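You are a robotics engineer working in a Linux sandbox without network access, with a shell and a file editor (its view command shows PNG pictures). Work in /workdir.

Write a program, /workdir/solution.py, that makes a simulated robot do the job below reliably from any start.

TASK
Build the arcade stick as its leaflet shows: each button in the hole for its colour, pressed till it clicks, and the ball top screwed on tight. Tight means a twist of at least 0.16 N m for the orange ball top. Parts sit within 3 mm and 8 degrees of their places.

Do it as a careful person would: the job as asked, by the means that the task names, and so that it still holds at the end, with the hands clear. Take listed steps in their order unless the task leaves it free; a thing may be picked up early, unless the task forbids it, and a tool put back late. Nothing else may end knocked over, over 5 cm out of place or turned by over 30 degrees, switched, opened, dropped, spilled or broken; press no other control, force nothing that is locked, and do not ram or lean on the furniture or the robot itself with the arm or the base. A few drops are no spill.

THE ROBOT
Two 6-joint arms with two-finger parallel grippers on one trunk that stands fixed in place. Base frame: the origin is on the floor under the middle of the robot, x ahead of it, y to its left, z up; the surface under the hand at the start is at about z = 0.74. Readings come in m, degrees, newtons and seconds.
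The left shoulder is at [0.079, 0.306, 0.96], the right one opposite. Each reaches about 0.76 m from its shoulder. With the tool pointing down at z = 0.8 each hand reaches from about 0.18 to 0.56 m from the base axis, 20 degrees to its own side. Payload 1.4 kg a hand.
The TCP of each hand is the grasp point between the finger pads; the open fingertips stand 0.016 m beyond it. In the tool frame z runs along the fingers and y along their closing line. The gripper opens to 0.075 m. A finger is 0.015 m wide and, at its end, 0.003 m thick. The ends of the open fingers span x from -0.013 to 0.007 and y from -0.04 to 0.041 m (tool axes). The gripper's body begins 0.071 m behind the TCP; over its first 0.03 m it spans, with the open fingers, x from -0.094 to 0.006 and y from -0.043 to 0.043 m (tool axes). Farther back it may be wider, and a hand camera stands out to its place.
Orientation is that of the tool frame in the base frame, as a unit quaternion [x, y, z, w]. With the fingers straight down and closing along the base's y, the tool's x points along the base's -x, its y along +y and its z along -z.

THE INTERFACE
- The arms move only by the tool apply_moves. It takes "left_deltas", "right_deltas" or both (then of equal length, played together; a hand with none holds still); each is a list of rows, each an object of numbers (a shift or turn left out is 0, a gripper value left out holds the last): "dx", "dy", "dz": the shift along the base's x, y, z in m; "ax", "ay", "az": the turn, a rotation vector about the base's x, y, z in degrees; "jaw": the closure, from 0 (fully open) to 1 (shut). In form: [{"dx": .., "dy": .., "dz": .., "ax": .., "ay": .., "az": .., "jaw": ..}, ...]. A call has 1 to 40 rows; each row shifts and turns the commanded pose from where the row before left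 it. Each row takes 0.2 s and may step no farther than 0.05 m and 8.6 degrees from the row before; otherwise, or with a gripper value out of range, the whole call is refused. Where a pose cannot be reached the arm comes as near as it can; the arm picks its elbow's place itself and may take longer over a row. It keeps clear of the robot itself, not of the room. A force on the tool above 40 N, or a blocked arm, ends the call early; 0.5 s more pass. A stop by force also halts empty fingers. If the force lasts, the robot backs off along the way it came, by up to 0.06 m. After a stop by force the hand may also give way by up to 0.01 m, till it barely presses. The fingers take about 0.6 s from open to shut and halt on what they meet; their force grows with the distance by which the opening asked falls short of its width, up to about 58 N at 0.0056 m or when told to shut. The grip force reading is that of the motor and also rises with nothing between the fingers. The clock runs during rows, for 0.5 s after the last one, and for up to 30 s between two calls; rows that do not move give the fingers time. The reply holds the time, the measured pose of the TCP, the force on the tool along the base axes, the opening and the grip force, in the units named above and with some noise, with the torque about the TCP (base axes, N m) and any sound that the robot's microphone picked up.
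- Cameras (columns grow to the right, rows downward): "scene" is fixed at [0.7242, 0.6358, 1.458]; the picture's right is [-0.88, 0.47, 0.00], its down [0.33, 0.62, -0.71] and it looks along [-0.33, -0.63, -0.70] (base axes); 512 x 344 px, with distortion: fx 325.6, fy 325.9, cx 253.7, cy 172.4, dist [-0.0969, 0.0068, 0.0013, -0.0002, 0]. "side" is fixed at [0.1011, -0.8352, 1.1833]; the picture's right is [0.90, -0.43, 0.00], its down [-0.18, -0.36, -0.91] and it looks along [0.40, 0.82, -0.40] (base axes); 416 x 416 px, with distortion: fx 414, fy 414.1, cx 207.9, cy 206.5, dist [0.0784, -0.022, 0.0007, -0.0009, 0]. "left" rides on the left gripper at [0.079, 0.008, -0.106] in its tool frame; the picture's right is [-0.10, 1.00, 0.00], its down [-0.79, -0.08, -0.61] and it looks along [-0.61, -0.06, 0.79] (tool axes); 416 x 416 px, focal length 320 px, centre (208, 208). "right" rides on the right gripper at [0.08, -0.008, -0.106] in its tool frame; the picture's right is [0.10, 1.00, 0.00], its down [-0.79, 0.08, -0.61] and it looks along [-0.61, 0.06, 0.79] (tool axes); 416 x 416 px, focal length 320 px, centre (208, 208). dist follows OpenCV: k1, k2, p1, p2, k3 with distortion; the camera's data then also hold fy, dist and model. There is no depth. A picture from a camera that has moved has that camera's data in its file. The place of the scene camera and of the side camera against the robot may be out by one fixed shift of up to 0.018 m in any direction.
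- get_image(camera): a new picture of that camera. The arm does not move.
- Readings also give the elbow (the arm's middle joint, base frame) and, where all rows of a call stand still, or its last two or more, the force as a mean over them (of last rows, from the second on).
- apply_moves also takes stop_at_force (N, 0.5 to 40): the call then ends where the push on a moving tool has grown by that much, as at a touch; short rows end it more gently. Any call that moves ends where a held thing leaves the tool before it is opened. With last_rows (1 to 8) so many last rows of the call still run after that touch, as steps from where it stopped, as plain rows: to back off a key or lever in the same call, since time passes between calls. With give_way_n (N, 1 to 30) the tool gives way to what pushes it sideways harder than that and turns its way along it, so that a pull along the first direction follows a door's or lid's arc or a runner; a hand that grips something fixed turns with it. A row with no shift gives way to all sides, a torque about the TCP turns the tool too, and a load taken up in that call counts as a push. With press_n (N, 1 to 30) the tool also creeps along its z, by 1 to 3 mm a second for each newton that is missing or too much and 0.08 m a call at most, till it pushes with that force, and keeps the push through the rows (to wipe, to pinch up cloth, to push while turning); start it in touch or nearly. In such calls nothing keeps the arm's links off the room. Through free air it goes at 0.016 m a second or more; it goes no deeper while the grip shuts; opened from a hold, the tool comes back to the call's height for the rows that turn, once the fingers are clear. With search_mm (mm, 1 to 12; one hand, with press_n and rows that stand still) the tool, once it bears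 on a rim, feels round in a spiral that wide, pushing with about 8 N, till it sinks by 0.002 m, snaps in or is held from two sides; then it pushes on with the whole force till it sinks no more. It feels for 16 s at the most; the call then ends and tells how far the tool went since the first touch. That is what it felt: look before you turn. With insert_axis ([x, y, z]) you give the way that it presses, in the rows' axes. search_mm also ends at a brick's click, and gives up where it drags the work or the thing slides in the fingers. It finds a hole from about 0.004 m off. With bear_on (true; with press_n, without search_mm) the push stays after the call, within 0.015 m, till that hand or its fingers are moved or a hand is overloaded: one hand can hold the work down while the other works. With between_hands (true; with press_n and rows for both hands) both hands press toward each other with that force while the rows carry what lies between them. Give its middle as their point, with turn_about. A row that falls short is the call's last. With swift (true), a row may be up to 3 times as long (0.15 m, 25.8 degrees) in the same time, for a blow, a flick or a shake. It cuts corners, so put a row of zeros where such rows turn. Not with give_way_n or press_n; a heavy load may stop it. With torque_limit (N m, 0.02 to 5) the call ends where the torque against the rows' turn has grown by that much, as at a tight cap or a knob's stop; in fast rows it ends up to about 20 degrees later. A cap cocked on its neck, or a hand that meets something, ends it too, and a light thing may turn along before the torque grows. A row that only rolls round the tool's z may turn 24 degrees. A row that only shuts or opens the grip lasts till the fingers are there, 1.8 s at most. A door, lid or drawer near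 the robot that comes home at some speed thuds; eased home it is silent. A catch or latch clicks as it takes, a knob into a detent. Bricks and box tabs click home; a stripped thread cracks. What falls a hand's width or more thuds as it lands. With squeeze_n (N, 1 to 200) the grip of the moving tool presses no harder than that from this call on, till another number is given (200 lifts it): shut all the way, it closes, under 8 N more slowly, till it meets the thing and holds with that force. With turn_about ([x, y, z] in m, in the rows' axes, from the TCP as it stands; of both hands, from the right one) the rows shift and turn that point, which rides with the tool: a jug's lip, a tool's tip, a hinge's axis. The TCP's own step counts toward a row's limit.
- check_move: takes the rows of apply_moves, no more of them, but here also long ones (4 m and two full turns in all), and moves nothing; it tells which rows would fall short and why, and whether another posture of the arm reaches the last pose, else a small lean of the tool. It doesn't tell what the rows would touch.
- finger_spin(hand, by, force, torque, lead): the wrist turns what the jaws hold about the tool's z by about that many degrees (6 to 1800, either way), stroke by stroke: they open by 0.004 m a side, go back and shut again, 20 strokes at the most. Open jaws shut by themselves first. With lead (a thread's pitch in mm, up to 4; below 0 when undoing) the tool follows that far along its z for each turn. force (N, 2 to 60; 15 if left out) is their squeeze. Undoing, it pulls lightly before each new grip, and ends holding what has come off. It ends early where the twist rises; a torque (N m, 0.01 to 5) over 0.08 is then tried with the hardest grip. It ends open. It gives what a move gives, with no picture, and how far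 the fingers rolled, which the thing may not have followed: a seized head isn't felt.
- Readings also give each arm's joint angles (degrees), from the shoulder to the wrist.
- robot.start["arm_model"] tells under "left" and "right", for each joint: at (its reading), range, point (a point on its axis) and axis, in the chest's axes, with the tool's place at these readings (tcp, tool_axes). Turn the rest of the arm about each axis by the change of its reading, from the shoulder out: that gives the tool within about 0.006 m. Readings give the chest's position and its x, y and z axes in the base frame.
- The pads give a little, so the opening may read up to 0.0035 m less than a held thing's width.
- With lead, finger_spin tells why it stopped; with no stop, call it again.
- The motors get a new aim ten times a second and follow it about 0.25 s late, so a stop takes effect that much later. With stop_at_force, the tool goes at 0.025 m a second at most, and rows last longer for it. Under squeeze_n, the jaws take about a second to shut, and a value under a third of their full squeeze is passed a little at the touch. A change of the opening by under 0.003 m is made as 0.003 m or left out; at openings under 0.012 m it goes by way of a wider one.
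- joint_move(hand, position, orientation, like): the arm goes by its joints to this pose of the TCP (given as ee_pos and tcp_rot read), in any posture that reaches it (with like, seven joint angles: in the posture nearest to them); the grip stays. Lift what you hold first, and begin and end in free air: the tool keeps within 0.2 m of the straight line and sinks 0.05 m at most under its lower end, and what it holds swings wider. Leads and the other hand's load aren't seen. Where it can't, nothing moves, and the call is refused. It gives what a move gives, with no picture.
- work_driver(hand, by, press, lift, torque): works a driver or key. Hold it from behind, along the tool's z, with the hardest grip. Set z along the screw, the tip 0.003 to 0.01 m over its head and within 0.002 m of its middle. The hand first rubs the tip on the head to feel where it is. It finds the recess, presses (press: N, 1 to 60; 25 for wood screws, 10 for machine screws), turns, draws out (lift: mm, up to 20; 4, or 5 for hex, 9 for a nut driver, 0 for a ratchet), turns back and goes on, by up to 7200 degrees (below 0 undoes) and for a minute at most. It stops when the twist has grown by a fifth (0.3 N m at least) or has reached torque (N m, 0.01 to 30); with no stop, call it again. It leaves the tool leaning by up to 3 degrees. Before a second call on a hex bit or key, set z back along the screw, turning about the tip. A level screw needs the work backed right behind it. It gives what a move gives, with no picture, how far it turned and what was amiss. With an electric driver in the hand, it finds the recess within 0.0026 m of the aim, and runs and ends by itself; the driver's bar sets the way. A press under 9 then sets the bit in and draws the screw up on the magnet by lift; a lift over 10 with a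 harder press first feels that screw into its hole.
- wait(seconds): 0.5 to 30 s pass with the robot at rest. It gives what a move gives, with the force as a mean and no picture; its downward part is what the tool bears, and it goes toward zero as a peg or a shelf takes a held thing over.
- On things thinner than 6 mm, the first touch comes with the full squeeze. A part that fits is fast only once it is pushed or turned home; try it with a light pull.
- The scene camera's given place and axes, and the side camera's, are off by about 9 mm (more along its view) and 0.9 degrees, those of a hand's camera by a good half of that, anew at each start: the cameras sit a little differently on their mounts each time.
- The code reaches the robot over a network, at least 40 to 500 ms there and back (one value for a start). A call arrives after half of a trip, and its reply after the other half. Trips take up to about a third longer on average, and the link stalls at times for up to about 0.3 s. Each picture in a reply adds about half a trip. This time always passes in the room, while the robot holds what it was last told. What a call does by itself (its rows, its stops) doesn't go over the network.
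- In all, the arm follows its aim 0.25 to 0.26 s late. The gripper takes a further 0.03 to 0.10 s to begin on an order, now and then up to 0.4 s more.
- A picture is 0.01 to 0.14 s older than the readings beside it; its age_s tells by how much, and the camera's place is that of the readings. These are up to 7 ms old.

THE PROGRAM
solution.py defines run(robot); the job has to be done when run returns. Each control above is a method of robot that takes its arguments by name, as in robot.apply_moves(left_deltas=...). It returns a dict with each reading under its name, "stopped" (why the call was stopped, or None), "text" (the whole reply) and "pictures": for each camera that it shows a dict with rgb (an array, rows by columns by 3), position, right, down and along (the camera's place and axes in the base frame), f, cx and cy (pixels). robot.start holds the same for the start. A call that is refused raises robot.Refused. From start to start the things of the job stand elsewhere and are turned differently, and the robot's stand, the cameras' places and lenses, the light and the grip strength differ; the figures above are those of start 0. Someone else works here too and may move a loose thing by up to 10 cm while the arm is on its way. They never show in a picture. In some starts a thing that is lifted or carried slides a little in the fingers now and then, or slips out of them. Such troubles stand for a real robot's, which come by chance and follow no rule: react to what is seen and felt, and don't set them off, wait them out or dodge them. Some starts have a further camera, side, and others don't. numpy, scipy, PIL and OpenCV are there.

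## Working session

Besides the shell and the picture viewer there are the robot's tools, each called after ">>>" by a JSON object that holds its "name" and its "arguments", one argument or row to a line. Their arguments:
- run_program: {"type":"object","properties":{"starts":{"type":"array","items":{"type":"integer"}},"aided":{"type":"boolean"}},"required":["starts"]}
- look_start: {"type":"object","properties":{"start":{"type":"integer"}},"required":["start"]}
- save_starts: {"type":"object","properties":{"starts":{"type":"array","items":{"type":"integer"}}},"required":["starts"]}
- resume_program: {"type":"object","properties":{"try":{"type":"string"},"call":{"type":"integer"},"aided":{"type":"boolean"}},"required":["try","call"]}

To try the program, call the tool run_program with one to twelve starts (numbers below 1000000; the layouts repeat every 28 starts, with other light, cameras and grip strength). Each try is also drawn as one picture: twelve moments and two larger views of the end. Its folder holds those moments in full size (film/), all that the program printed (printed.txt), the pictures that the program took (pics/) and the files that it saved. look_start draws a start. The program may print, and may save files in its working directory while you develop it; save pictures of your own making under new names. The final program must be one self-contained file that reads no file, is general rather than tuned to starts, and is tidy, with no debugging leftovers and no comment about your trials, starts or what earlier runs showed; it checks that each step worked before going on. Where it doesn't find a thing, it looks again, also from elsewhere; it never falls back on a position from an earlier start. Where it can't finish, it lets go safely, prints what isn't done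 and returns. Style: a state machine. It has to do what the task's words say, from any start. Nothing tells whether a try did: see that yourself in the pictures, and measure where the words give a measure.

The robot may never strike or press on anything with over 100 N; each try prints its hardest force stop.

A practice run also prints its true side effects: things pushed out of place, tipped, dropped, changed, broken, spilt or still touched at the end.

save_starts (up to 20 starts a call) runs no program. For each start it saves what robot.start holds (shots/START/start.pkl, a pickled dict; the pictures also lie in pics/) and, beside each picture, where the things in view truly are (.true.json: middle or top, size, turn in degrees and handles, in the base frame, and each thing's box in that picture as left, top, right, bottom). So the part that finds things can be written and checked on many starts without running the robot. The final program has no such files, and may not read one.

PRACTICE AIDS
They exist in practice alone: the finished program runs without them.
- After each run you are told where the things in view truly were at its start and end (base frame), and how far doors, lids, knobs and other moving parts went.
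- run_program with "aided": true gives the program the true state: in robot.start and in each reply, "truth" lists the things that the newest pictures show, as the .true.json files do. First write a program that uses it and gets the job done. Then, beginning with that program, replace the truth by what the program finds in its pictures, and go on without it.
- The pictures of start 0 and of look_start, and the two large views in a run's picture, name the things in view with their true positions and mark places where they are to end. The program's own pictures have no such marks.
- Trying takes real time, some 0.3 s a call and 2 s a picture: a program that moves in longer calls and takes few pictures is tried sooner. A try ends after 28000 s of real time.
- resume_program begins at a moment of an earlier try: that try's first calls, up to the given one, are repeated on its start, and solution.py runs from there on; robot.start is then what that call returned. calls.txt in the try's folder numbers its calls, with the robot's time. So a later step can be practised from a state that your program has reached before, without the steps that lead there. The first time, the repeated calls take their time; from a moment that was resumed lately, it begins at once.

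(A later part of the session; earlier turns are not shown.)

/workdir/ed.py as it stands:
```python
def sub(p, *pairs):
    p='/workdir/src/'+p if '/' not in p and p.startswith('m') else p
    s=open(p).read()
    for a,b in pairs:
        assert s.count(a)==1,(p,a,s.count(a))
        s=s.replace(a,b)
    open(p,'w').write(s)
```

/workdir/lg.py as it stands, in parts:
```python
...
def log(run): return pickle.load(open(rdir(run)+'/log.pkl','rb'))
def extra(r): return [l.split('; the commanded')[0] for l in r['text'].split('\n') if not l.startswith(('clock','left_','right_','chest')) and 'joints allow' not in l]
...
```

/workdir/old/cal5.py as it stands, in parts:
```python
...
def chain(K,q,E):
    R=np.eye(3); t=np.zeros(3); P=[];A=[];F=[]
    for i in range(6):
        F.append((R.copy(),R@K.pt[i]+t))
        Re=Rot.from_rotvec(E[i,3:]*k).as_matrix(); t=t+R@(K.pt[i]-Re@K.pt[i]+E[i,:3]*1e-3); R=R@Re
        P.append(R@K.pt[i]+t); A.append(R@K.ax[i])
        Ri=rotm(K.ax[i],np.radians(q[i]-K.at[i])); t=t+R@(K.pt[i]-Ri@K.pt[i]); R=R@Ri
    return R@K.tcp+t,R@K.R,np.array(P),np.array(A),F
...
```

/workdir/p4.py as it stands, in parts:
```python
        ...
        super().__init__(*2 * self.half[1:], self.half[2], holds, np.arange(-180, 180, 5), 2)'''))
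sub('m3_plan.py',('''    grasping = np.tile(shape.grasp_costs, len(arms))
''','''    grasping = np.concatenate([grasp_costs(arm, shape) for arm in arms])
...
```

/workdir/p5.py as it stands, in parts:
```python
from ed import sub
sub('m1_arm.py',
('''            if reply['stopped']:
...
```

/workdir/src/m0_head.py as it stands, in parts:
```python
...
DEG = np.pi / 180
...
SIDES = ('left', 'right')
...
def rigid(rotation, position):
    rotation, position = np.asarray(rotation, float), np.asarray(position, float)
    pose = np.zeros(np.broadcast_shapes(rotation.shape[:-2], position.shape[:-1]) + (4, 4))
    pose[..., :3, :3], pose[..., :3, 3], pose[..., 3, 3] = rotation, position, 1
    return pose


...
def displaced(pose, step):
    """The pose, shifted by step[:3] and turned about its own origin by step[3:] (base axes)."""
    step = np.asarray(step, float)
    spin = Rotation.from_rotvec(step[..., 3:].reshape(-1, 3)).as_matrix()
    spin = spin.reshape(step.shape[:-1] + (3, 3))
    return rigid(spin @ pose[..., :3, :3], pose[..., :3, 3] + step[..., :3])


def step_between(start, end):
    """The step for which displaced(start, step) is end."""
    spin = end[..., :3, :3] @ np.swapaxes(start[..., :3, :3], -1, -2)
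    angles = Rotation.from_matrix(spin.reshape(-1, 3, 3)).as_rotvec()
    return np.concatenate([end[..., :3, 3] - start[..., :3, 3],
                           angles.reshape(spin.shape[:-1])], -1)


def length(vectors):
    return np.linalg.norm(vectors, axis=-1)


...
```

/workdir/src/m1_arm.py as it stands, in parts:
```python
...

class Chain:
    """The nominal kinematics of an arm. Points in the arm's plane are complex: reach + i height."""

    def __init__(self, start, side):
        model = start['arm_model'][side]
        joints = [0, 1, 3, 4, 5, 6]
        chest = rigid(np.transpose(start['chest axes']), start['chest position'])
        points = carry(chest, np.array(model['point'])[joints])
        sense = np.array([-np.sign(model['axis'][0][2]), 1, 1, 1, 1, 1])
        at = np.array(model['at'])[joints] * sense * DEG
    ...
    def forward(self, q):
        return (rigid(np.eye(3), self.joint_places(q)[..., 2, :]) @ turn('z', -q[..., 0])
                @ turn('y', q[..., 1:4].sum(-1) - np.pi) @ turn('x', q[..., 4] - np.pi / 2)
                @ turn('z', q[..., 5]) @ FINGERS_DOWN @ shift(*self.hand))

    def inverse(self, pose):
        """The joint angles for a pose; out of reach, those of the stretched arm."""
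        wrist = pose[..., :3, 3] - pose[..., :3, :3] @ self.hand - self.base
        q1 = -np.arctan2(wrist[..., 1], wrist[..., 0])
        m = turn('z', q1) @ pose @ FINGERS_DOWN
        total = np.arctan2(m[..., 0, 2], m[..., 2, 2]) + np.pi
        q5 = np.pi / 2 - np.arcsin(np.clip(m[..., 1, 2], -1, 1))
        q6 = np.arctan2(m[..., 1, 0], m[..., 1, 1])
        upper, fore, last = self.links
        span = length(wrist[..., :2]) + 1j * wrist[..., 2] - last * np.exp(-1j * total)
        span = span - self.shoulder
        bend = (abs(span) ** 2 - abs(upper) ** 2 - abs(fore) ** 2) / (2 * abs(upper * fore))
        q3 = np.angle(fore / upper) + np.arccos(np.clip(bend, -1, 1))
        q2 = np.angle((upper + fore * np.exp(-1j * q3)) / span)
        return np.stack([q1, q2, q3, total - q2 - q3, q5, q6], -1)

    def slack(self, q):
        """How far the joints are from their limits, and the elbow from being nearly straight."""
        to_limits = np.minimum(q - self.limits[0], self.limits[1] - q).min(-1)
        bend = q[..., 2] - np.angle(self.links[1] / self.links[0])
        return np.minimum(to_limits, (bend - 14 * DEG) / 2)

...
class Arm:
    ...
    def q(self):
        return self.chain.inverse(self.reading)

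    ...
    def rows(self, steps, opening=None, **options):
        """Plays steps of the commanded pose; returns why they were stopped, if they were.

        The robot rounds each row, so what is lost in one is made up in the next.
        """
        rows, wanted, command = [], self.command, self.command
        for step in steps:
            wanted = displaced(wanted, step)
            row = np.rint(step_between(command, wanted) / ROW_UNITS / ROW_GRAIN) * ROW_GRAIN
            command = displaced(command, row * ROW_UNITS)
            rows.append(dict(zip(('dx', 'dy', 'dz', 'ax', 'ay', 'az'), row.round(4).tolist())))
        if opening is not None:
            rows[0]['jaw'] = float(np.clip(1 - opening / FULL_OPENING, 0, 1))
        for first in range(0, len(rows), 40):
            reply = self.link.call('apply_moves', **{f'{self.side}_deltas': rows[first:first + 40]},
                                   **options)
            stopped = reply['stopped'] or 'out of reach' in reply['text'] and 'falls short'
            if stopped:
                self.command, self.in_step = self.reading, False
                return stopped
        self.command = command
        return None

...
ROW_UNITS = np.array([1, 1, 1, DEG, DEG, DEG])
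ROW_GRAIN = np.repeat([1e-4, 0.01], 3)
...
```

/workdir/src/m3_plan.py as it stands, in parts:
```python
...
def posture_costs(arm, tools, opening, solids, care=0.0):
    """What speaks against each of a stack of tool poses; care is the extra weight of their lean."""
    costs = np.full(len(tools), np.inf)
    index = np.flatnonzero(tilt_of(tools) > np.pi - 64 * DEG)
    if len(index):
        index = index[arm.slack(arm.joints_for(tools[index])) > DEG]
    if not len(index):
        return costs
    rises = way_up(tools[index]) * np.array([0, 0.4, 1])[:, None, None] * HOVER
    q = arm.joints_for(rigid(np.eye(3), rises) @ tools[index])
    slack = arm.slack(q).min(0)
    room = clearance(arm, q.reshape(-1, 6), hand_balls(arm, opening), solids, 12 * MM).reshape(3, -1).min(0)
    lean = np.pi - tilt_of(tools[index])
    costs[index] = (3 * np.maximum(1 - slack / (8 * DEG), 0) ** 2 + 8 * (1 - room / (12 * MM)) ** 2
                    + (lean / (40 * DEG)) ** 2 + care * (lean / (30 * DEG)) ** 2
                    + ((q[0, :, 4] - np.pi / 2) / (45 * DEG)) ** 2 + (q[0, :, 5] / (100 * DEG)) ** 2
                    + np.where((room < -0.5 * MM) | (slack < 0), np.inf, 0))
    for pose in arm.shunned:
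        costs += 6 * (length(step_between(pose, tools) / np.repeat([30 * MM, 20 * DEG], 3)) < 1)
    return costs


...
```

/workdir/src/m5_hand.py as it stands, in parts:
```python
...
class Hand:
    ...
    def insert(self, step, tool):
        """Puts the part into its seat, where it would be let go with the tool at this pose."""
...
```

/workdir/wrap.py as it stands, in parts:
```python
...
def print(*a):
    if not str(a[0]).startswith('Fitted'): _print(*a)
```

```bash
cd /workdir && cat t47.py lg.py wrap.py dev.py | head -220; ls runs | tail -30
```

```text
from lg import *
rows=[]
for d in sorted(glob.glob('runs/03[0134]_start*')):
    run=d.split('/')[-1]; L=log(run); last={}
    states={}
    for l in open(d+'/trace.txt'):
        w=l.split()
        if '-' in w[0]:
            a,b=map(int,w[0].split('-'))
            for i in range(a+1,b+1): states[i]=w[1]
    for i,(n,k,r) in enumerate(L):
        if n=='apply_moves' and 'left_ee_pos' in r:
            h='left' if 'left_deltas' in k else 'right'; R=k[h+'_deltas']; dd=np.array([sum(x[c] for x in R) for c in ('dx','dy','dz')])
            p=np.array(r[h+'_ee_pos'])
            if h in last and not r['stopped']: rows.append((run,i,states.get(i),h,len(R),length(dd)*1e3,length(p-last[h]-dd)*1e3,length(np.array(r[h+'_wrist_force'])),r[h+'_joint angles']))
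            last[h]=p
        elif 'left_ee_pos' in r: last={h:np.array(r[h+'_ee_pos']) for h in SIDES}
pickle.dump(rows,open('rows.pkl','wb'))
P=[r for r in rows if r[2] in('pick','study','calibrate','look_around','search') and r[4]>1]
E_=np.array([r[8][3] for r in P]); F=np.array([r[7] for r in P]); M=np.array([r[6] for r in P])
for a,b in zip([20,26,28,30,32,34,37,40,45,50,60,80],[26,28,30,32,34,37,40,45,50,60,80,180]):
    k=(E_>=a)&(E_<b)
    if k.any(): print(a,b,k.sum(),'F',np.percentile(F[k],[50,90,100]).round(1),'miss',np.percentile(M[k],[50,90,100]).round(1))
for r in sorted(P,key=lambda r:r[8][3])[:42]: print(r[0],r[1],r[2],r[4],'%.0f %.1f F%.1f'%r[5:8],r[8])
from dev import *
import json
SHARED = STEPS + [BIG_BUTTON, SMALL_BUTTON, COVER, WASHER, BALL, REST, BIG_BUTTON.head, SMALL_BUTTON.head, BOARD]
def rdir(run):
    run=str(run); return sorted(glob.glob('/workdir/runs/%s*'%run if '_' not in run else '/workdir/runs/'+run))[0]
def log(run): return pickle.load(open(rdir(run)+'/log.pkl','rb'))
def extra(r): return [l.split('; the commanded')[0] for l in r['text'].split('\n') if not l.startswith(('clock','left_','right_','chest')) and 'joints allow' not in l]
import functools,os
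@functools.cache
def picmap(run):
    F=sorted((f for f in glob.glob(rdir(run)+'/pics/*.png') if not os.path.basename(f).startswith('000')),key=lambda f:int(os.path.basename(f).split('_')[0]))
    N=[int(l.split()[0]) for l in open(rdir(run)+'/calls.txt') if 'get_image' in l]
    return dict(zip(N[::-1],F[::-1]))
def picture(run,i):
    f=picmap(run)[i]; return dict(json.load(open(f[:-3]+'json')),rgb=cv2.imread(f)[...,::-1].copy())
def pics(run,idx,k=1,crop=None,cols=4,name='v/a.png',gamma=0.7):
    ims=[]
    for i in idx:
        im=picture(run,i)['rgb']
        if crop: im=im[crop[1]:crop[3],crop[0]:crop[2]]
        im=(255*(up(im,k)/255.).clip(0,1)**gamma).astype(np.uint8); cv2.putText(im,str(i),(4,16),0,0.6,(255,255,0),2); ims.append(im)
    save(name,grid(ims,cols))
class FakeArm:
    def __init__(s,m): s.m=m
    def mount(s): return s.m
def fits(run,a=0,b=10**6):
    F=[d for d in pickle.load(open(rdir(run)+'/fits.pkl','rb')) if a<=d['i']<=b]; P={}
    for d in F:
        P.setdefault(d['i'],None); P[d['i']]=P[d['i']] or picture(run,d['i'])
        v=View(P[d['i']]); v.pose=d['pose']; v.opening=d['opening']; v.arm=FakeArm(invert(d['tool'])@d['pose'])
        v.hide((carry(d['tool'],p) for p in hand_pieces(v.opening)),1); d['view']=v; d['shape']=SHARED[d['shape']]
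    return F
def draw(v,shape,pose,size=300,txt='',half=None,dots=True):
    P=v.project(carry(pose,shape.hull())).clip(0,415); c=(P.min(0)+P.max(0))/2; half=half or max((P.max(0)-P.min(0)).max()*0.75,12); k=size/2/half
    M=np.array([[k,0,size/2-k*c[0]],[0,k,size/2-k*c[1]]]); im=cv2.warpAffine(v.rgb,M,(size,size),flags=cv2.INTER_CUBIC)
    im=(255*(im/max(np.percentile(im,98),1)).clip(0,1)**0.7).astype(np.uint8)
    if dots:
      for u in seen_edges(v,shape,pose)[1]: cv2.circle(im,tuple(np.rint((M@np.r_[u,1])*8).astype(int)),8,(255,0,255),-1,shift=3)
    im=np.ascontiguousarray(im[::-1,::-1]); cv2.putText(im,txt,(3,14),0,0.45,(0,255,255),1); return im
def showfits(F,size=220,cols=7,name='v/a.png',**k):
    save(name,grid([draw(d['view'],d['shape'],d['seen'],size,'%d %s s%.2f u%.1f'%(d['i'],d['state'][:4],d['score'],d['surprise']),**k) for d in F],cols))
import io
class Up(pickle.Unpickler):
    def persistent_load(s,k): return s.link if k=='link' else getattr(C,k) if isinstance(k,str) else SHARED[k]
def thaw(b,link): u=Up(io.BytesIO(b)); u.link=link; return u.load()
def snap(run,call):
    "the builder at the last snapshot at or before the call"
    S=pickle.load(open(rdir(run)+'/snaps.pkl','rb')); L=log(run); link=Link(Fake(L[0][2]))
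    key=[k for k in S if k[0]!='terrain' and k[0]<=call][-1]
    for x in L[1:key[0]+1]: link.state.update(x[2])
    b=Builder.__new__(Builder); b.__dict__.update(thaw(S[key],link))
    if b.bench.terrain is not None: b.bench.terrain=thaw(S['terrain',b.bench.terrain],link); t=b.bench.terrain; t.bounds=np.r_[MAP_CORNER,TABLE]+np.outer([0,2*CELL],t.field.shape)
    if b.bench.rack is not None and b.bench.rack.ndim==1: b.bench.rack=shift(*b.bench.rack)
    b.L,b.run_name=L,run; return b
def view_at(b,i):
    side=b.L[i][1]['camera']
    for x in b.L[1:i]: b.link.state.update(x[2])
    v=View(picture(b.run_name,i),b.hands[SIDES.index(side)].arm); v.n=i; return v
if __name__=='__main__':
    cmd,run,a,b=sys.argv[1],sys.argv[2],int(sys.argv[3]),int(sys.argv[4])
    if cmd=='fits':
        F=fits(run,a,b); best={}
        for d in F:
            if d['i'] not in best or d['score']>best[d['i']]['score']: best[d['i']]=d
        showfits(F if len(F)<=14 else list(best.values())[:28])
    if cmd=='pics': pics(run,[i for i in range(a,b+1) if i in picmap(run)][:12])
    if cmd=='calls':
        L=log(run); off=int(sys.argv[5]) if len(sys.argv)>5 else 0
        for i in range(a,b+1):
            n,k,r=L[i-off]
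            if n=='apply_moves':
                h='left' if 'left_deltas' in k else 'right'; rows=k[h+'_deltas']
                print(i,h[0],len(rows),'d',np.round([1e3*sum(x[c] for x in rows) for c in ('dx','dy','dz')],1),'jaw %.2f'%rows[0]['jaw'] if 'jaw' in rows[0] else '','p',np.round(np.array(r.get(h+'_ee_pos',0))*1e3,1),'F',r.get(h+'_wrist_force'),'Tz',r.get(h+'_ft_torque',[0]*3)[2],'w %.1f'%(1e3*r.get(h+'_gripper_width',0)),*extra(r))
            else: print(i,n,*extra(r)[:1]*(n!='get_image'))

import pickle, time, traceback, io, os
np.set_printoptions(precision=2, suppress=True, linewidth=170)
mm = lambda d: (np.array(d) * 1e3).round(1)
class Logged:
    def __init__(s, robot): s.r = robot; s.start = robot.start; s.Refused = robot.Refused; s.log = [('start', None, robot.start)]; s.off = 0
    def __getattr__(s, n):
        def f(**k):
            try: r = getattr(s.r, n)(**k)
            except s.Refused as e: s.log.append((n, k, {'text': 'REFUSED ' + str(e)})); raise
            s.log.append((n, k, dict(r, pictures={c: {a: b for a, b in p.items() if a != 'rgb'} for c, p in r.get('pictures', {}).items()}))); return r
        return f
    def n(s): return len(s.log) - 1 + s.off
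    def dump(s): pickle.dump(s.log, open('log.pkl', 'wb'))
def name_of(t):
    n = t['name']
    return n.replace('small ', '').replace('arcade ', '') if 'button' in n else next((k for k in ('shaft cover', 'dust washer', 'ball top', 'palm rest') if k in n), None)
SHARED = STEPS + [BIG_BUTTON, SMALL_BUTTON, COVER, WASHER, BALL, REST, BIG_BUTTON.head, SMALL_BUTTON.head, BOARD]
class Pk(pickle.Pickler):
    def persistent_id(s, o):
        if isinstance(o, Link): return 'link'
        if isinstance(o, type) and o.__module__ == Link.__module__: return o.__name__
        if isinstance(o, (Step, Shape)): return next(k for k, x in enumerate(SHARED) if x is o)
class Up(pickle.Unpickler):
    def persistent_load(s, k): return s.link if k == 'link' else globals()[k] if isinstance(k, str) else SHARED[k]
def freeze(o): f = io.BytesIO(); Pk(f).dump(o); return f.getvalue()
def thaw(b, link): u = Up(io.BytesIO(b)); u.link = link; return u.load()
FITS, TRACE, SNAPS = [], [], {}
def note(*a): TRACE.append('%d %s' % (ROBOT.n(), ' '.join(map(str, a))))
_look = Hand.look
def look(s): v = _look(s); v.n = ROBOT.n(); return v
Hand.look = look
_fit_part = fit_part
def fit_part(view, shape, guess, draws=30, blur=np.zeros((6, 0))):
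    f = _fit_part(view, shape, guess, draws, blur)
    if STATE not in ('take_stock',): FITS.append(dict(i=getattr(view, 'n', 0), side=view.arm.side, state=STATE, pose=view.pose, tool=view.tool, opening=view.opening, shape=next(k for k, x in enumerate(SHARED) if x is shape), guess=(guess.pose, guess.doubt), blur=blur, draws=draws, fit=f.pose, doubt=f.doubt, seen=f.seen, score=f.score, surprise=f.surprise))
    return f
STATE = ''
_has = has_colour
def has_colour(view, points, colour, bg):
    r = _has(view, points, colour, bg)
    inside = cv2.fillConvexPoly(0 * view.hidden, cv2.convexHull(np.int32(view.project(points))), 1); around = cv2.dilate(inside, np.ones((25, 25))) - inside
    inside, around = (view.rgb[mask > view.hidden] for mask in (inside, around))
    if len(inside) and len(around): logs = np.log(np.median(inside, 0) + 8); note('   colour', colour, r, (logs[::2] - logs[1]).round(2), '%.2f' % (logs.mean() - np.log(np.percentile(around, 30) + 8)))
    return r
_follow = Arm.follow
def follow(s, path, **k):
    r = _follow(s, path, **k)
    if r and 'torque_limit' in k:
        T = ROBOT.get_image(camera='scene').get('truth') or []
        note('   stop', r[:60], [(t['yaw'], t['foot_top_z'][0]) for t in T if 'ball' in t['name'] or 'case' in t['name']]); YAWS.append([t['yaw'] for t in T if 'ball' in t['name']])
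    return r
Arm.follow = follow; YAWS = []
def traced(name):
    f = getattr(Builder, name)
    def g(s):
        global STATE
        STATE = name; n0, t0, k0 = ROBOT.n(), time.time(), len(FITS)
        if name in ('choose', 'secure', 'recover', 'bring', 'plan') or name == 'take_stock':
            d = dict(s.__dict__, views=[]); tr = s.bench.terrain
            if tr is not None:
                if not hasattr(tr, 'key'): tr.key = len(SNAPS); SNAPS['terrain', tr.key] = freeze(tr)
                s.bench.terrain = tr.key
            SNAPS[n0, name] = freeze(d); s.bench.terrain = tr
        out = ''
        try: return f(s)
        except Exception as e: out = 'SETBACK ' + str(e)[:150]; raise
        finally:
            if name == 'plan' and s.transfer and not out: out = '%s cost %.1f lean %.0f %s' % (s.transfer.arm.side, s.transfer.cost, 180 - tilt_of(s.transfer.take) / DEG, 'direct' if s.transfer.spot is None else 'spot')
            if name == 'choose' and s.bench.steps: out = '=== ' + s.step.name + ' ' + out
            if ROBOT.n() > n0 or out: TRACE.append('%d-%d %s %.0fs %s %s' % (n0, ROBOT.n(), name, time.time() - t0, ' '.join('%.2f/%.1f' % (x['score'], x['surprise']) for x in FITS[k0:][-6:]), out))
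    setattr(Builder, name, g)
for n in 'look_around find_case calibrate take_stock choose study plan make_room pick hand_over put_aside bring inspect secure press screw tick_off recover reassess search finish'.split(): traced(n)
def verdict(b):
    T = b.link.call('get_image', camera='scene').get('truth')
    if not T: return 'no truth'
    if 'side' in ROBOT.start['pictures']: T = T + b.link.call('get_image', camera='side')['truth']
    c = next(t for t in T if 'case' in t['name']); case = shift(*c['centre'][:2], 0.796) @ turn('z', c['yaw'] * DEG); bad = []; worst = 0
    for st in STEPS:
        want = st.seat(case)[:3, 3] + st.shape.height / 2 * UP
        L = [(length(t['centre'] - want), t['tilt']) for t in T if name_of(t) == st.name]
        d, tilt = min(L, default=(9, 0))
        if d > 0.0032 or min(tilt, 180 - tilt) > 6: bad.append('%s %.0f/%d' % (st.name, d * 1e3, tilt))
        else: worst = max(worst, d)
    return 'off: %s; worst of the rest %.1f' % (bad, worst * 1e3)
def run(robot):
    global ROBOT
    R = ROBOT = Logged(robot); t0 = time.time(); b = None
    try:
        b = main(R)
        print('calls', R.n(), 'clock %.0f' % b.link.state['clock'], 'real %.0f' % (time.time() - t0), 'setbacks', dict(b.setbacks), verdict(b), YAWS[-5:])
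    finally:
        R.dump(); pickle.dump(FITS, open('fits.pkl', 'wb')); pickle.dump(SNAPS, open('snaps.pkl', 'wb')); open('trace.txt', 'w').write('\n'.join(TRACE) + '\n')
def resumed(R, run, call, name):
    S = pickle.load(open(f'/workdir/runs/{run}/snaps.pkl', 'rb')); first = pickle.load(open(f'/workdir/runs/{run}/log.pkl', 'rb'))[0][2]
    now = R.start; R.start = {**first, **now, 'pictures': first['pictures']}; R.log[0] = ('start', None, R.start); R.off = call
    b = Builder.__new__(Builder); link = Link(R); b.__dict__.update(thaw(S[call, name], link))
    if b.bench.terrain is not None: b.bench.terrain = thaw(S['terrain', b.bench.terrain], link); del b.bench.terrain.key; t = b.bench.terrain; t.bounds = np.r_[MAP_CORNER, TABLE] + np.outer([0, 2 * CELL], t.field.shape)
    if b.bench.rack is not None and b.bench.rack.ndim == 1: b.bench.rack = shift(*b.bench.rack)
    for h in b.hands: h.__dict__.setdefault('target', None)
    return b
def go(b, state):
    first = b.look_around
    def once(): del b.look_around; return state
    b.look_around = once; b.run()
_print = print
def print(*a):
    if not str(a[0]).startswith('Fitted'): _print(*a)
"helpers for offline work: core = the modules of src in one namespace"
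import glob, pickle, sys, time, types, numpy as np, cv2
from tools import up, save, grid, load, truth
np.set_printoptions(precision=3, suppress=True, linewidth=170)
def core(files=None):
    m = types.ModuleType('core'); sys.modules['core'] = m
    for f in files or sorted(glob.glob('/workdir/src/m*.py')): exec(compile(open(f).read(), f, 'exec'), m.__dict__)
    return m
C = core(); globals().update({k: v for k, v in C.__dict__.items() if not k.startswith('__')})
def case_of(T):
    c = [x for x in T if 'case' in x['name']][0]
    return shift(*c['centre'][:2], 0.796) @ turn('z', c['yaw'] * DEG)
class Fake:
    def __init__(s, st): s.start = st
031_start24
031_start25
031_start27
031_start7
031_start9
032_start9
033_start10
033_start11
033_start14
033_start16
033_start19
033_start21
033_start24
033_start25
033_start27
033_start7
033_start8
033_start9
034_start12
034_start18
034_start20
034_start21
034_start22
034_start23
034_start26
034_start32
034_start33
034_start41
034_start43
034_start9
```

```bash
cd /workdir && python3 t47.py; python3 lg.py calls 034_start23 378 392
```

```text
26 28 1 F [7.3 7.3 7.3] miss [15.1 15.1 15.1]
28 30 5 F [ 2.4 15.4 23.9] miss [ 3.3 34.7 53.4]
30 32 11 F [1.6 2.6 3.9] miss [ 2.5  8.9 10.3]
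32 34 14 F [1.7 3.1 3.8] miss [2.3 2.9 5.4]
34 37 78 F [2.  3.5 4.1] miss [ 2.1  5.4 10.3]
37 40 194 F [2.  3.7 4.9] miss [ 2.3  5.5 17.4]
40 45 404 F [1.9 3.6 4.5] miss [ 2.7  6.1 10.4]
45 50 477 F [1.5 3.3 5.3] miss [ 2.4  6.1 15.6]
50 60 579 F [1.5 3.1 4.6] miss [ 2.9  6.  12.6]
60 80 1191 F [1.5 2.7 4.6] miss [ 2.3  4.8 12.5]
80 180 3722 F [ 1.1  1.9 16.5] miss [ 1.8  4.  51.2]
034_start23 386 pick 2 3 15.1 F7.3 [6.5, 77.4, 0.0, 27.3, 64.9, 81.9, 112.4]
031_start25 422 pick 7 19 53.4 F23.9 [15.8, 80.1, 0.0, 28.0, 19.3, 44.3, -39.9]
034_start23 382 pick 13 32 2.7 F2.4 [6.0, 76.1, 0.0, 29.1, 66.6, 81.1, 112.2]
034_start23 384 pick 7 16 3.3 F2.6 [6.5, 78.1, 0.0, 29.1, 64.4, 82.1, 112.4]
034_start33 532 pick 6 49 6.6 F2.0 [-0.9, 72.2, 0.0, 29.3, 75.7, 104.7, 80.7]
033_start25 432 pick 8 20 2.2 F0.9 [21.9, 84.3, 0.0, 29.6, 16.9, 62.1, -21.2]
031_start25 564 pick 2 4 1.2 F0.9 [21.7, 83.8, 0.0, 30.2, 17.5, 61.6, -21.3]
031_start13 180 pick 7 18 1.2 F2.6 [26.2, 80.2, 0.0, 30.5, 22.3, 89.9, 0.3]
034_start9 255 pick 6 17 1.3 F1.0 [2.8, 84.3, 0.0, 30.6, 8.8, 90.3, 2.1]
034_start33 522 pick 40 132 2.5 F0.4 [-0.9, 70.7, 0.0, 30.9, 75.1, 104.5, 80.4]
034_start41 396 pick 8 20 2.5 F1.1 [6.7, 80.1, 0.0, 30.9, 57.4, 66.2, 113.6]
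034_start9 434 pick 2 2 1.4 F2.1 [22.2, 82.5, 0.0, 30.9, 17.9, 62.5, -22.4]
030_start5 575 pick 6 50 8.9 F1.9 [-0.5, 71.8, 0.0, 31.1, 73.7, 105.2, 80.4]
034_start33 222 pick 4 9 0.3 F2.0 [7.5, 74.9, 0.0, 31.2, 49.8, 89.2, 0.8]
031_start25 562 pick 6 17 3.4 F1.6 [21.5, 83.6, 0.0, 31.4, 16.8, 61.5, -21.4]
034_start33 220 pick 4 13 10.3 F3.9 [7.5, 73.8, 0.0, 31.7, 49.4, 89.4, 0.8]
034_start41 402 pick 6 50 7.2 F0.7 [5.8, 75.2, 0.0, 31.8, 62.6, 66.3, 112.7]
030_start5 565 pick 38 124 2.4 F2.5 [-0.6, 70.5, 0.0, 32.0, 74.0, 104.7, 80.8]
031_start13 404 pick 9 21 2.6 F1.9 [17.3, 76.3, 0.0, 32.0, 45.4, 90.2, 0.7]
034_start41 398 pick 2 3 2.3 F0.7 [6.9, 79.8, 0.0, 32.4, 56.3, 66.3, 113.8]
031_start13 406 pick 2 3 1.8 F3.3 [17.1, 76.0, 0.0, 32.5, 44.7, 89.9, 0.3]
034_start41 394 pick 14 33 1.8 F1.3 [6.1, 77.4, 0.0, 32.5, 59.1, 66.4, 112.9]
033_start19 350 pick 2 5 1.3 F3.8 [5.3, 76.1, 0.0, 32.8, 39.3, 91.1, -2.1]
034_start9 432 pick 6 18 1.7 F1.6 [22.1, 81.8, 0.0, 32.8, 16.8, 62.4, -22.5]
033_start14 390 pick 6 51 2.6 F1.2 [26.8, 70.0, 0.0, 32.9, 70.8, 99.5, -108.2]
033_start27 383 pick 2 3 2.9 F2.6 [41.3, 80.8, 0.0, 33.0, 20.0, 117.5, 24.3]
034_start41 179 pick 8 20 0.9 F1.7 [26.2, 78.9, 0.0, 33.2, 20.4, 89.8, 0.6]
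030_start6 144 pick 7 17 1.9 F1.3 [51.8, 74.8, 0.0, 33.3, 40.8, 87.9, 2.3]
031_start25 448 pick 12 34 5.4 F2.0 [15.8, 78.7, 0.0, 33.5, 23.0, 45.2, -41.6]
033_start16 578 pick 15 36 2.3 F1.5 [-20.0, 73.4, 0.0, 33.5, 57.3, 85.5, -7.4]
034_start33 226 pick 6 47 2.9 F1.6 [7.6, 68.9, 0.0, 33.5, 54.1, 89.3, 0.8]
031_start24 159 pick 6 16 1.1 F0.6 [21.9, 81.2, 0.0, 34.0, 15.7, 60.1, -20.1]
033_start21 713 study 2 1 1.1 F4.1 [-42.6, 64.7, 0.0, 34.0, 83.5, 112.0, 72.6]
033_start24 208 pick 8 20 1.1 F1.4 [12.5, 76.2, 0.0, 34.0, 36.4, 91.8, -1.6]
034_start41 392 pick 37 107 3.4 F3.1 [5.8, 73.0, 0.0, 34.0, 61.8, 66.4, 112.3]
034_start23 105 pick 7 17 1.5 F3.1 [17.5, 74.9, 0.0, 34.1, 42.4, 88.9, 3.8]
033_start19 348 pick 8 19 4.3 F1.0 [5.2, 75.7, 0.0, 34.2, 38.8, 91.2, -2.1]
030_start5 567 pick 12 30 3.3 F1.1 [-0.9, 72.3, 0.0, 34.3, 70.0, 105.2, 80.7]
031_start17 547 pick 6 50 10.2 F1.0 [-17.8, 70.7, 0.0, 34.3, 73.3, 90.7, 95.1]
031_start25 474 pick 13 36 1.4 F1.0 [15.8, 78.9, 0.0, 34.4, 22.2, 45.2, -41.5]
033_start10 493 pick 6 50 10.3 F1.8 [-2.4, 70.4, 0.0, 34.5, 67.5, 92.5, -7.1]
030_start5 563 study 25 90 3.6 F2.9 [-20.0, 65.6, 0.0, 34.7, 78.9, 53.8, -90.2]
378 l 18 d [ -8.3 -20.1  -1.3] jaw 0.00 p [591.1 158.3 820.5] F [-3.0, 1.9, -0.2] Tz -0.02 w 75.0
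379 get_image
380 l 13 d [29.5 19.4  4.3] jaw 0.28 p [619.2 174.7 823.8] F [-0.2, 0.0, -0.5] Tz -0.01 w 54.0
381 get_image
382 l 13 d [  8.5  -0.8 -31.3]  p [627.7 174.2 789.8] F [2.4, 0.0, -0.2] Tz -0.02 w 54.0
383 get_image
384 l 7 d [  2.4  -3.9 -15.4]  p [629.7 171.3 771.3] F [2.6, -0.1, 0.0] Tz 0.01 w 54.0
385 get_image
386 l 2 d [ 2.5 -1.3  2. ]  p [637.3 169.7 787.5] F [-6.6, 0.4, 3.1] Tz -0.02 w 54.0
387 get_image
388 l 1 d [3.5 0.2 8.1]  p [625.3 171.3 770.7] F [-11.1, 0.7, 0.5] Tz -0.02 w 54.0
389 l 1 d [0. 0. 0.] jaw 0.12 p [633.4 171.1 778.6] F [3.3, -0.2, -1.0] Tz 0.03 w 66.0
390 l 2 d [-4.4  2.9  7. ]  p [620.4 173.5 783.1] F [-7.1, 1.0, -0.1] Tz 0.0 w 66.0
391 l 36 d [-250.2 -180.9  151.8] jaw 0.00 p [383.2  -8.5 944. ] F [1.3, -0.4, 0.1] Tz -0.01 w 75.0
392 get_image
```

```bash
cd /workdir && cat > t48.py <<'E'
from lg import *
rows=[]
for d in sorted(glob.glob('runs/03[0134]_start*')):
    run=d.split('/')[-1]; L=log(run); ch={h:Chain(L[0][2],h) for h in SIDES}
    rd=lambda r,h: rigid(Rotation.from_quat(r[h+'_tcp_rot']).as_matrix(), r[h+'_ee_pos'])
    cmd={h:rd(L[0][2],h) for h in SIDES}
    for i,(n,k,r) in enumerate(L):
        if n=='joint_move' and 'left_ee_pos' in r: cmd[k['hand']]=rigid(Rotation.from_quat(k['orientation']).as_matrix(),k['position'])
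        if n=='apply_moves' and 'left_ee_pos' in r:
            h='left' if 'left_deltas' in k else 'right'; lo=999
            for x in k[h+'_deltas']:
                cmd[h]=displaced(cmd[h],np.array([x[c] for c in('dx','dy','dz','ax','ay','az')])*ROW_UNITS)
            c=ch[h]; q=c.inverse(cmd[h])
            w=cmd[h][:3,3]-cmd[h][:3,:3]@c.hand-c.base; span=length(w[:2])+1j*w[2]-c.links[2]*np.exp(-1j*q[1:4].sum())-c.shoulder
            margin=abs(c.links[:2]).sum()-abs(span)
            sh=length(cmd[h][:3,3]-np.array([0.079,0.306*(1 if h=='left' else -1),0.96]))
            if margin<0.009: rows.append((margin*1e3,run,i,q[2]/DEG,r[h+'_joint angles'][3],length(cmd[h][:3,3]-r[h+'_ee_pos'])*1e3,length(np.array(r[h+'_wrist_force'])),r['stopped'],extra(r)[:1]))
            if r['stopped'] or 'out of reach' in r['text']: cmd[h]=rd(r,h)
for r in sorted(rows)[:45]: print('%.1f %s %d cmd %.1f read %.1f off %.1f F%.1f'%r[:7],str(r[7:])[:90])
print(len(rows)); print(ch['left'].limits/DEG, abs(ch['left'].links), np.angle(ch['left'].links[1]/ch['left'].links[0])/DEG)
E
python3 t48.py
```

```text
0.7 031_start25 422 cmd 19.6 read 28.0 off 54.8 F23.9 (None, [])
0.7 030_start6 553 cmd 19.7 read 18.9 off 8.7 F1.2 (None, [])
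2.2 034_start23 390 cmd 24.4 read 29.6 off 16.9 F7.2 (None, [])
2.4 034_start23 386 cmd 24.8 read 27.3 off 8.8 F7.3 (None, [])
3.1 031_start25 426 cmd 26.3 read 28.8 off 6.8 F1.0 (None, [])
3.1 033_start27 540 cmd 26.4 read 26.8 off 5.2 F2.0 (None, [])
3.3 030_start6 551 cmd 26.7 read 16.8 off 11.3 F1.1 (None, [])
3.3 030_start6 552 cmd 26.7 read 20.8 off 5.6 F0.8 (None, [])
3.3 034_start23 388 cmd 26.8 read 29.7 off 20.7 F11.1 (None, [])
3.3 034_start23 389 cmd 26.8 read 27.4 off 9.8 F3.5 (None, [])
3.8 031_start25 424 cmd 27.7 read 28.5 off 24.2 F2.6 (None, [])
3.8 031_start25 425 cmd 27.7 read 28.3 off 7.1 F3.1 (None, [])
3.9 033_start25 432 cmd 27.8 read 29.6 off 5.5 F0.9 (None, [])
4.2 030_start5 575 cmd 28.5 read 31.1 off 8.4 F1.9 (None, [])
4.3 033_start24 428 cmd 28.5 read 31.2 off 1.7 F1.9 (None, [])
4.3 034_start33 546 cmd 28.6 read 27.1 off 2.5 F3.0 (None, [])
4.3 034_start23 382 cmd 28.6 read 29.1 off 3.3 F2.4 (None, [])
4.3 031_start27 1462 cmd 28.6 read 29.9 off 5.0 F3.2 (None, [])
4.4 033_start27 536 cmd 28.7 read 29.2 off 0.3 F3.6 (None, [])
4.4 034_start23 384 cmd 28.7 read 29.1 off 6.3 F2.6 (None, [])
4.5 031_start27 1466 cmd 28.8 read 28.4 off 1.7 F2.5 (None, [])
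4.5 033_start11 566 cmd 29.0 read 24.4 off 3.2 F1.4 (None, [])
4.6 033_start16 618 cmd 29.1 read 26.5 off 2.1 F1.9 (None, [])
4.6 030_start6 125 cmd 29.1 read 31.1 off 4.9 F2.1 (None, [])
4.6 031_start25 452 cmd 29.2 read 30.9 off 4.9 F0.9 (None, [])
4.7 033_start27 538 cmd 29.2 read 29.2 off 0.7 F1.9 (None, [])
4.7 033_start27 539 cmd 29.2 read 29.1 off 0.7 F0.5 (None, [])
4.8 034_start9 239 cmd 29.4 read 29.8 off 0.7 F2.1 (None, [])
5.0 033_start25 434 cmd 29.7 read 29.0 off 2.4 F0.8 (None, [])
5.0 033_start25 435 cmd 29.7 read 30.3 off 3.0 F1.3 (None, [])
5.1 034_start9 255 cmd 29.8 read 30.6 off 2.6 F1.0 (None, [])
5.1 031_start27 1464 cmd 29.9 read 31.5 off 4.7 F1.2 (None, [])
5.1 031_start27 1465 cmd 29.9 read 30.6 off 2.3 F0.9 (None, [])
5.1 031_start25 566 cmd 29.9 read 30.1 off 0.5 F1.5 (None, ['stops so far: 2'])
5.1 031_start25 567 cmd 29.9 read 30.1 off 0.9 F0.9 (None, ['stops so far: 2'])
5.2 034_start33 129 cmd 30.0 read 31.7 off 3.5 F4.1 (None, [])
5.2 034_start33 532 cmd 30.1 read 29.3 off 7.4 F2.0 (None, [])
5.3 034_start26 563 cmd 30.2 read 30.1 off 3.1 F2.4 (None, [])
5.3 034_start9 434 cmd 30.2 read 30.9 off 4.6 F2.1 (None, [])
5.3 030_start6 549 cmd 30.1 read 27.3 off 10.9 F0.9 (None, [])
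5.3 033_start8 535 cmd 30.2 read 30.9 off 2.0 F0.1 (None, [])
5.3 031_start16 593 cmd 30.2 read 29.2 off 2.3 F0.5 (None, [])
5.5 034_start9 436 cmd 30.5 read 31.2 off 3.4 F1.5 (None, [])
5.5 034_start9 437 cmd 30.5 read 31.6 off 2.6 F1.1 (None, [])
5.5 031_start13 182 cmd 30.5 read 30.8 off 0.7 F1.9 (None, [])
156
[[-148.  -88.    2.  -88.    2. -118.]
 [ 173.  118.  175.   88.  178.  118.]] [0.264 0.252 0.074] 13.777203860544802
```

```bash
cd /workdir && cat > /tmp/p.py <<'E'
import sys; sys.path.insert(0,'/workdir')
from ed import sub
sub('m1_arm.py',
('''    def inverse(self, pose):
        """The joint angles for a pose; out of reach, those of the stretched arm."""''',
'''    def inverse(self, pose, least_bend=0.0):
        """The joint angles for a pose; out of reach, those with the elbow at its least bend."""'''),
('np.arccos(np.clip(bend, -1, 1))','np.arccos(np.clip(bend, -1, np.cos(least_bend)))'),
('return np.minimum(to_limits, (bend - 14 * DEG) / 2)','return np.minimum(to_limits, (bend - LEAST_BEND) / 2)'),
('''class Chain:
''','''LEAST_BEND = 14 * DEG      # with a straighter elbow, the arm does not come to rest


class Chain:
'''),
('''            row = np.rint(step_between(command, wanted) / ROW_UNITS / ROW_GRAIN) * ROW_GRAIN
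''','''            reachable = self.chain.forward(self.chain.inverse(wanted, LEAST_BEND))
            row = np.rint(step_between(command, reachable) / ROW_UNITS / ROW_GRAIN) * ROW_GRAIN
'''))
sub('m3_plan.py',('3 * np.maximum(1 - slack / (8 * DEG), 0) ** 2','9 * np.maximum(1 - slack / (9 * DEG), 0) ** 4'))
E
python3 /tmp/p.py; python3 - <<'E'
import sys; sys.path.insert(0,'/workdir')
from lg import *
L=log('034_start20'); c=Chain(L[0][2],'left'); e=[]
for n,k,r in L:
    if 'left_ee_pos' in r:
        p=rigid(Rotation.from_quat(r['left_tcp_rot']).as_matrix(), r['left_ee_pos']); e.append(abs(step_between(p,c.forward(c.inverse(p,LEAST_BEND)))).max())
print(max(e))
E
cat t46.py; sed -n 1,40p runs/034_start20/trace.txt
```

```text
8.193868531623229e-16
from lg import *
def name_of(t):
    n = t['name']
    return n.replace('small ', '').replace('arcade ', '') if 'button' in n else next((k for k in ('shaft cover', 'dust washer', 'ball top', 'palm rest') if k in n), None)
OUT=[]
for d in sorted(glob.glob('runs/033_start*')):
    run=d.split('/')[-1]; F={x['i']:x for x in pickle.load(open(d+'/fits.pkl','rb')) if x['state']=='bring'}; L=log(run)
    for i,x in F.items():
        shape=SHARED[x['shape']]
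        if shape not in (WASHER,COVER,BALL,REST): continue
        b=snap(run,i); v=view_at(b,i); T=L[i][2]['truth']
        t=[t for t in T if name_of(t)==b.step.name]; c=[t for t in T if 'case' in t['name']]
        if not t or not c: continue
        case=case_in(v.without([carry(x['seen'],shape.hull())]),b.bench)
        if case is None: continue
        mid=carry(x['fit'],np.array([[0,0,shape.height/2]]))[0]
        tc=shift(*c[0]['centre'][:2],0.796)@turn('z',c[0]['yaw']*DEG)
        cov=[u for u in T if 'cover' in u['name']]
        ref=np.r_[STICK,0] if shape is not REST else np.r_[PEGS.mean(0),0]
        tref=carry(tc,ref[None])[0]
        if shape in (WASHER,BALL) and cov: tref[:2]=cov[0]['centre'][:2]
        err=(mid-carry(case.pose,ref[None])[0])-(np.array(t[0]['centre'])-tref)
        h=turn('z',bearing(-v.tool[:3,0]))[:3,:3]
        ce=carry(case.pose,ref[None])[0]-carry(b.bench.case,ref[None])[0]
        OUT.append((b.step.name,run[9:],i,'lean %2.0f'%(180-tilt_of(v.tool)/DEG),'err',(err@h*1e3).round(1),'case',(ce@h*1e3).round(1),'m',case.matched,'part-guess',((x['fit']-x['guess'][0])[:3,3]@h*1e3).round(1),'s %.2f'%x['score']))
for o in sorted(OUT,key=lambda o:o[0]):
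    if o[0] in sys.argv[1:]: print(*o[1:])
0-60 look_around 27s  
60-65 find_case 8s  
65-97 calibrate 30s  
97-97 choose 0s  === white button 
97-97 plan 3s  right cost 3.8 lean 0 direct
101    colour white True [ 0.03 -0.13] 0.96
103    colour white True [ 0.03 -0.14] 1.35
105    colour white True [ 0.03 -0.14] 1.57
107    colour white True [ 0.04 -0.14] 1.62
97-110 pick 11s 0.80/0.7 0.80/0.5 0.78/2.2 0.77/1.1 
110-135 bring 27s 0.79/1.8 0.79/1.7 0.79/1.6 SETBACK the white button does not go in
135-136 recover 0s  
136-162 bring 27s 0.57/1.7 0.59/1.6 0.60/1.9 SETBACK the white button does not go in
162-163 recover 0s  
163-169 put_aside 5s 0.55/1.5 
169-171 reassess 1s  
171-171 choose 0s  === white button 
171-171 plan 2s  right cost 3.9 lean 15 direct
173    colour white True [ 0.05 -0.21] 0.85
175    colour white True [ 0.11 -0.22] 0.63
177    colour white False [ 0.14 -0.31] 0.37
171-180 pick 3s 0.63/0.8 0.63/1.2 0.50/0.5 
180-188 bring 5s 0.51/1.9 
189    colour white True [ 0.01 -0.12] 0.70
189    colour white True [ 0.01 -0.13] 0.70
188-189 inspect 1s 0.67/1.2 0.68/1.5 
189-193 press 2s  
193-193 choose 0s  === purple button 
193-193 plan 1s  right cost 8.9 lean 35 direct
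193-202 pick 3s  
202-210 bring 5s 0.52/1.4 
211    colour purple True [0.52 0.66] -0.36
211    colour purple True [0.45 0.59] -0.41
210-211 inspect 1s 0.48/0.7 0.57/2.6 
211-215 press 3s  
215-215 choose 0s  === red button 
215-215 plan 1s  right cost 2.4 lean 0 direct
217    colour red True [ 1.4  -0.41] -0.21
219    colour red True [ 1.36 -0.43] -0.11
221    colour red True [ 1.39 -0.38] -0.05
```

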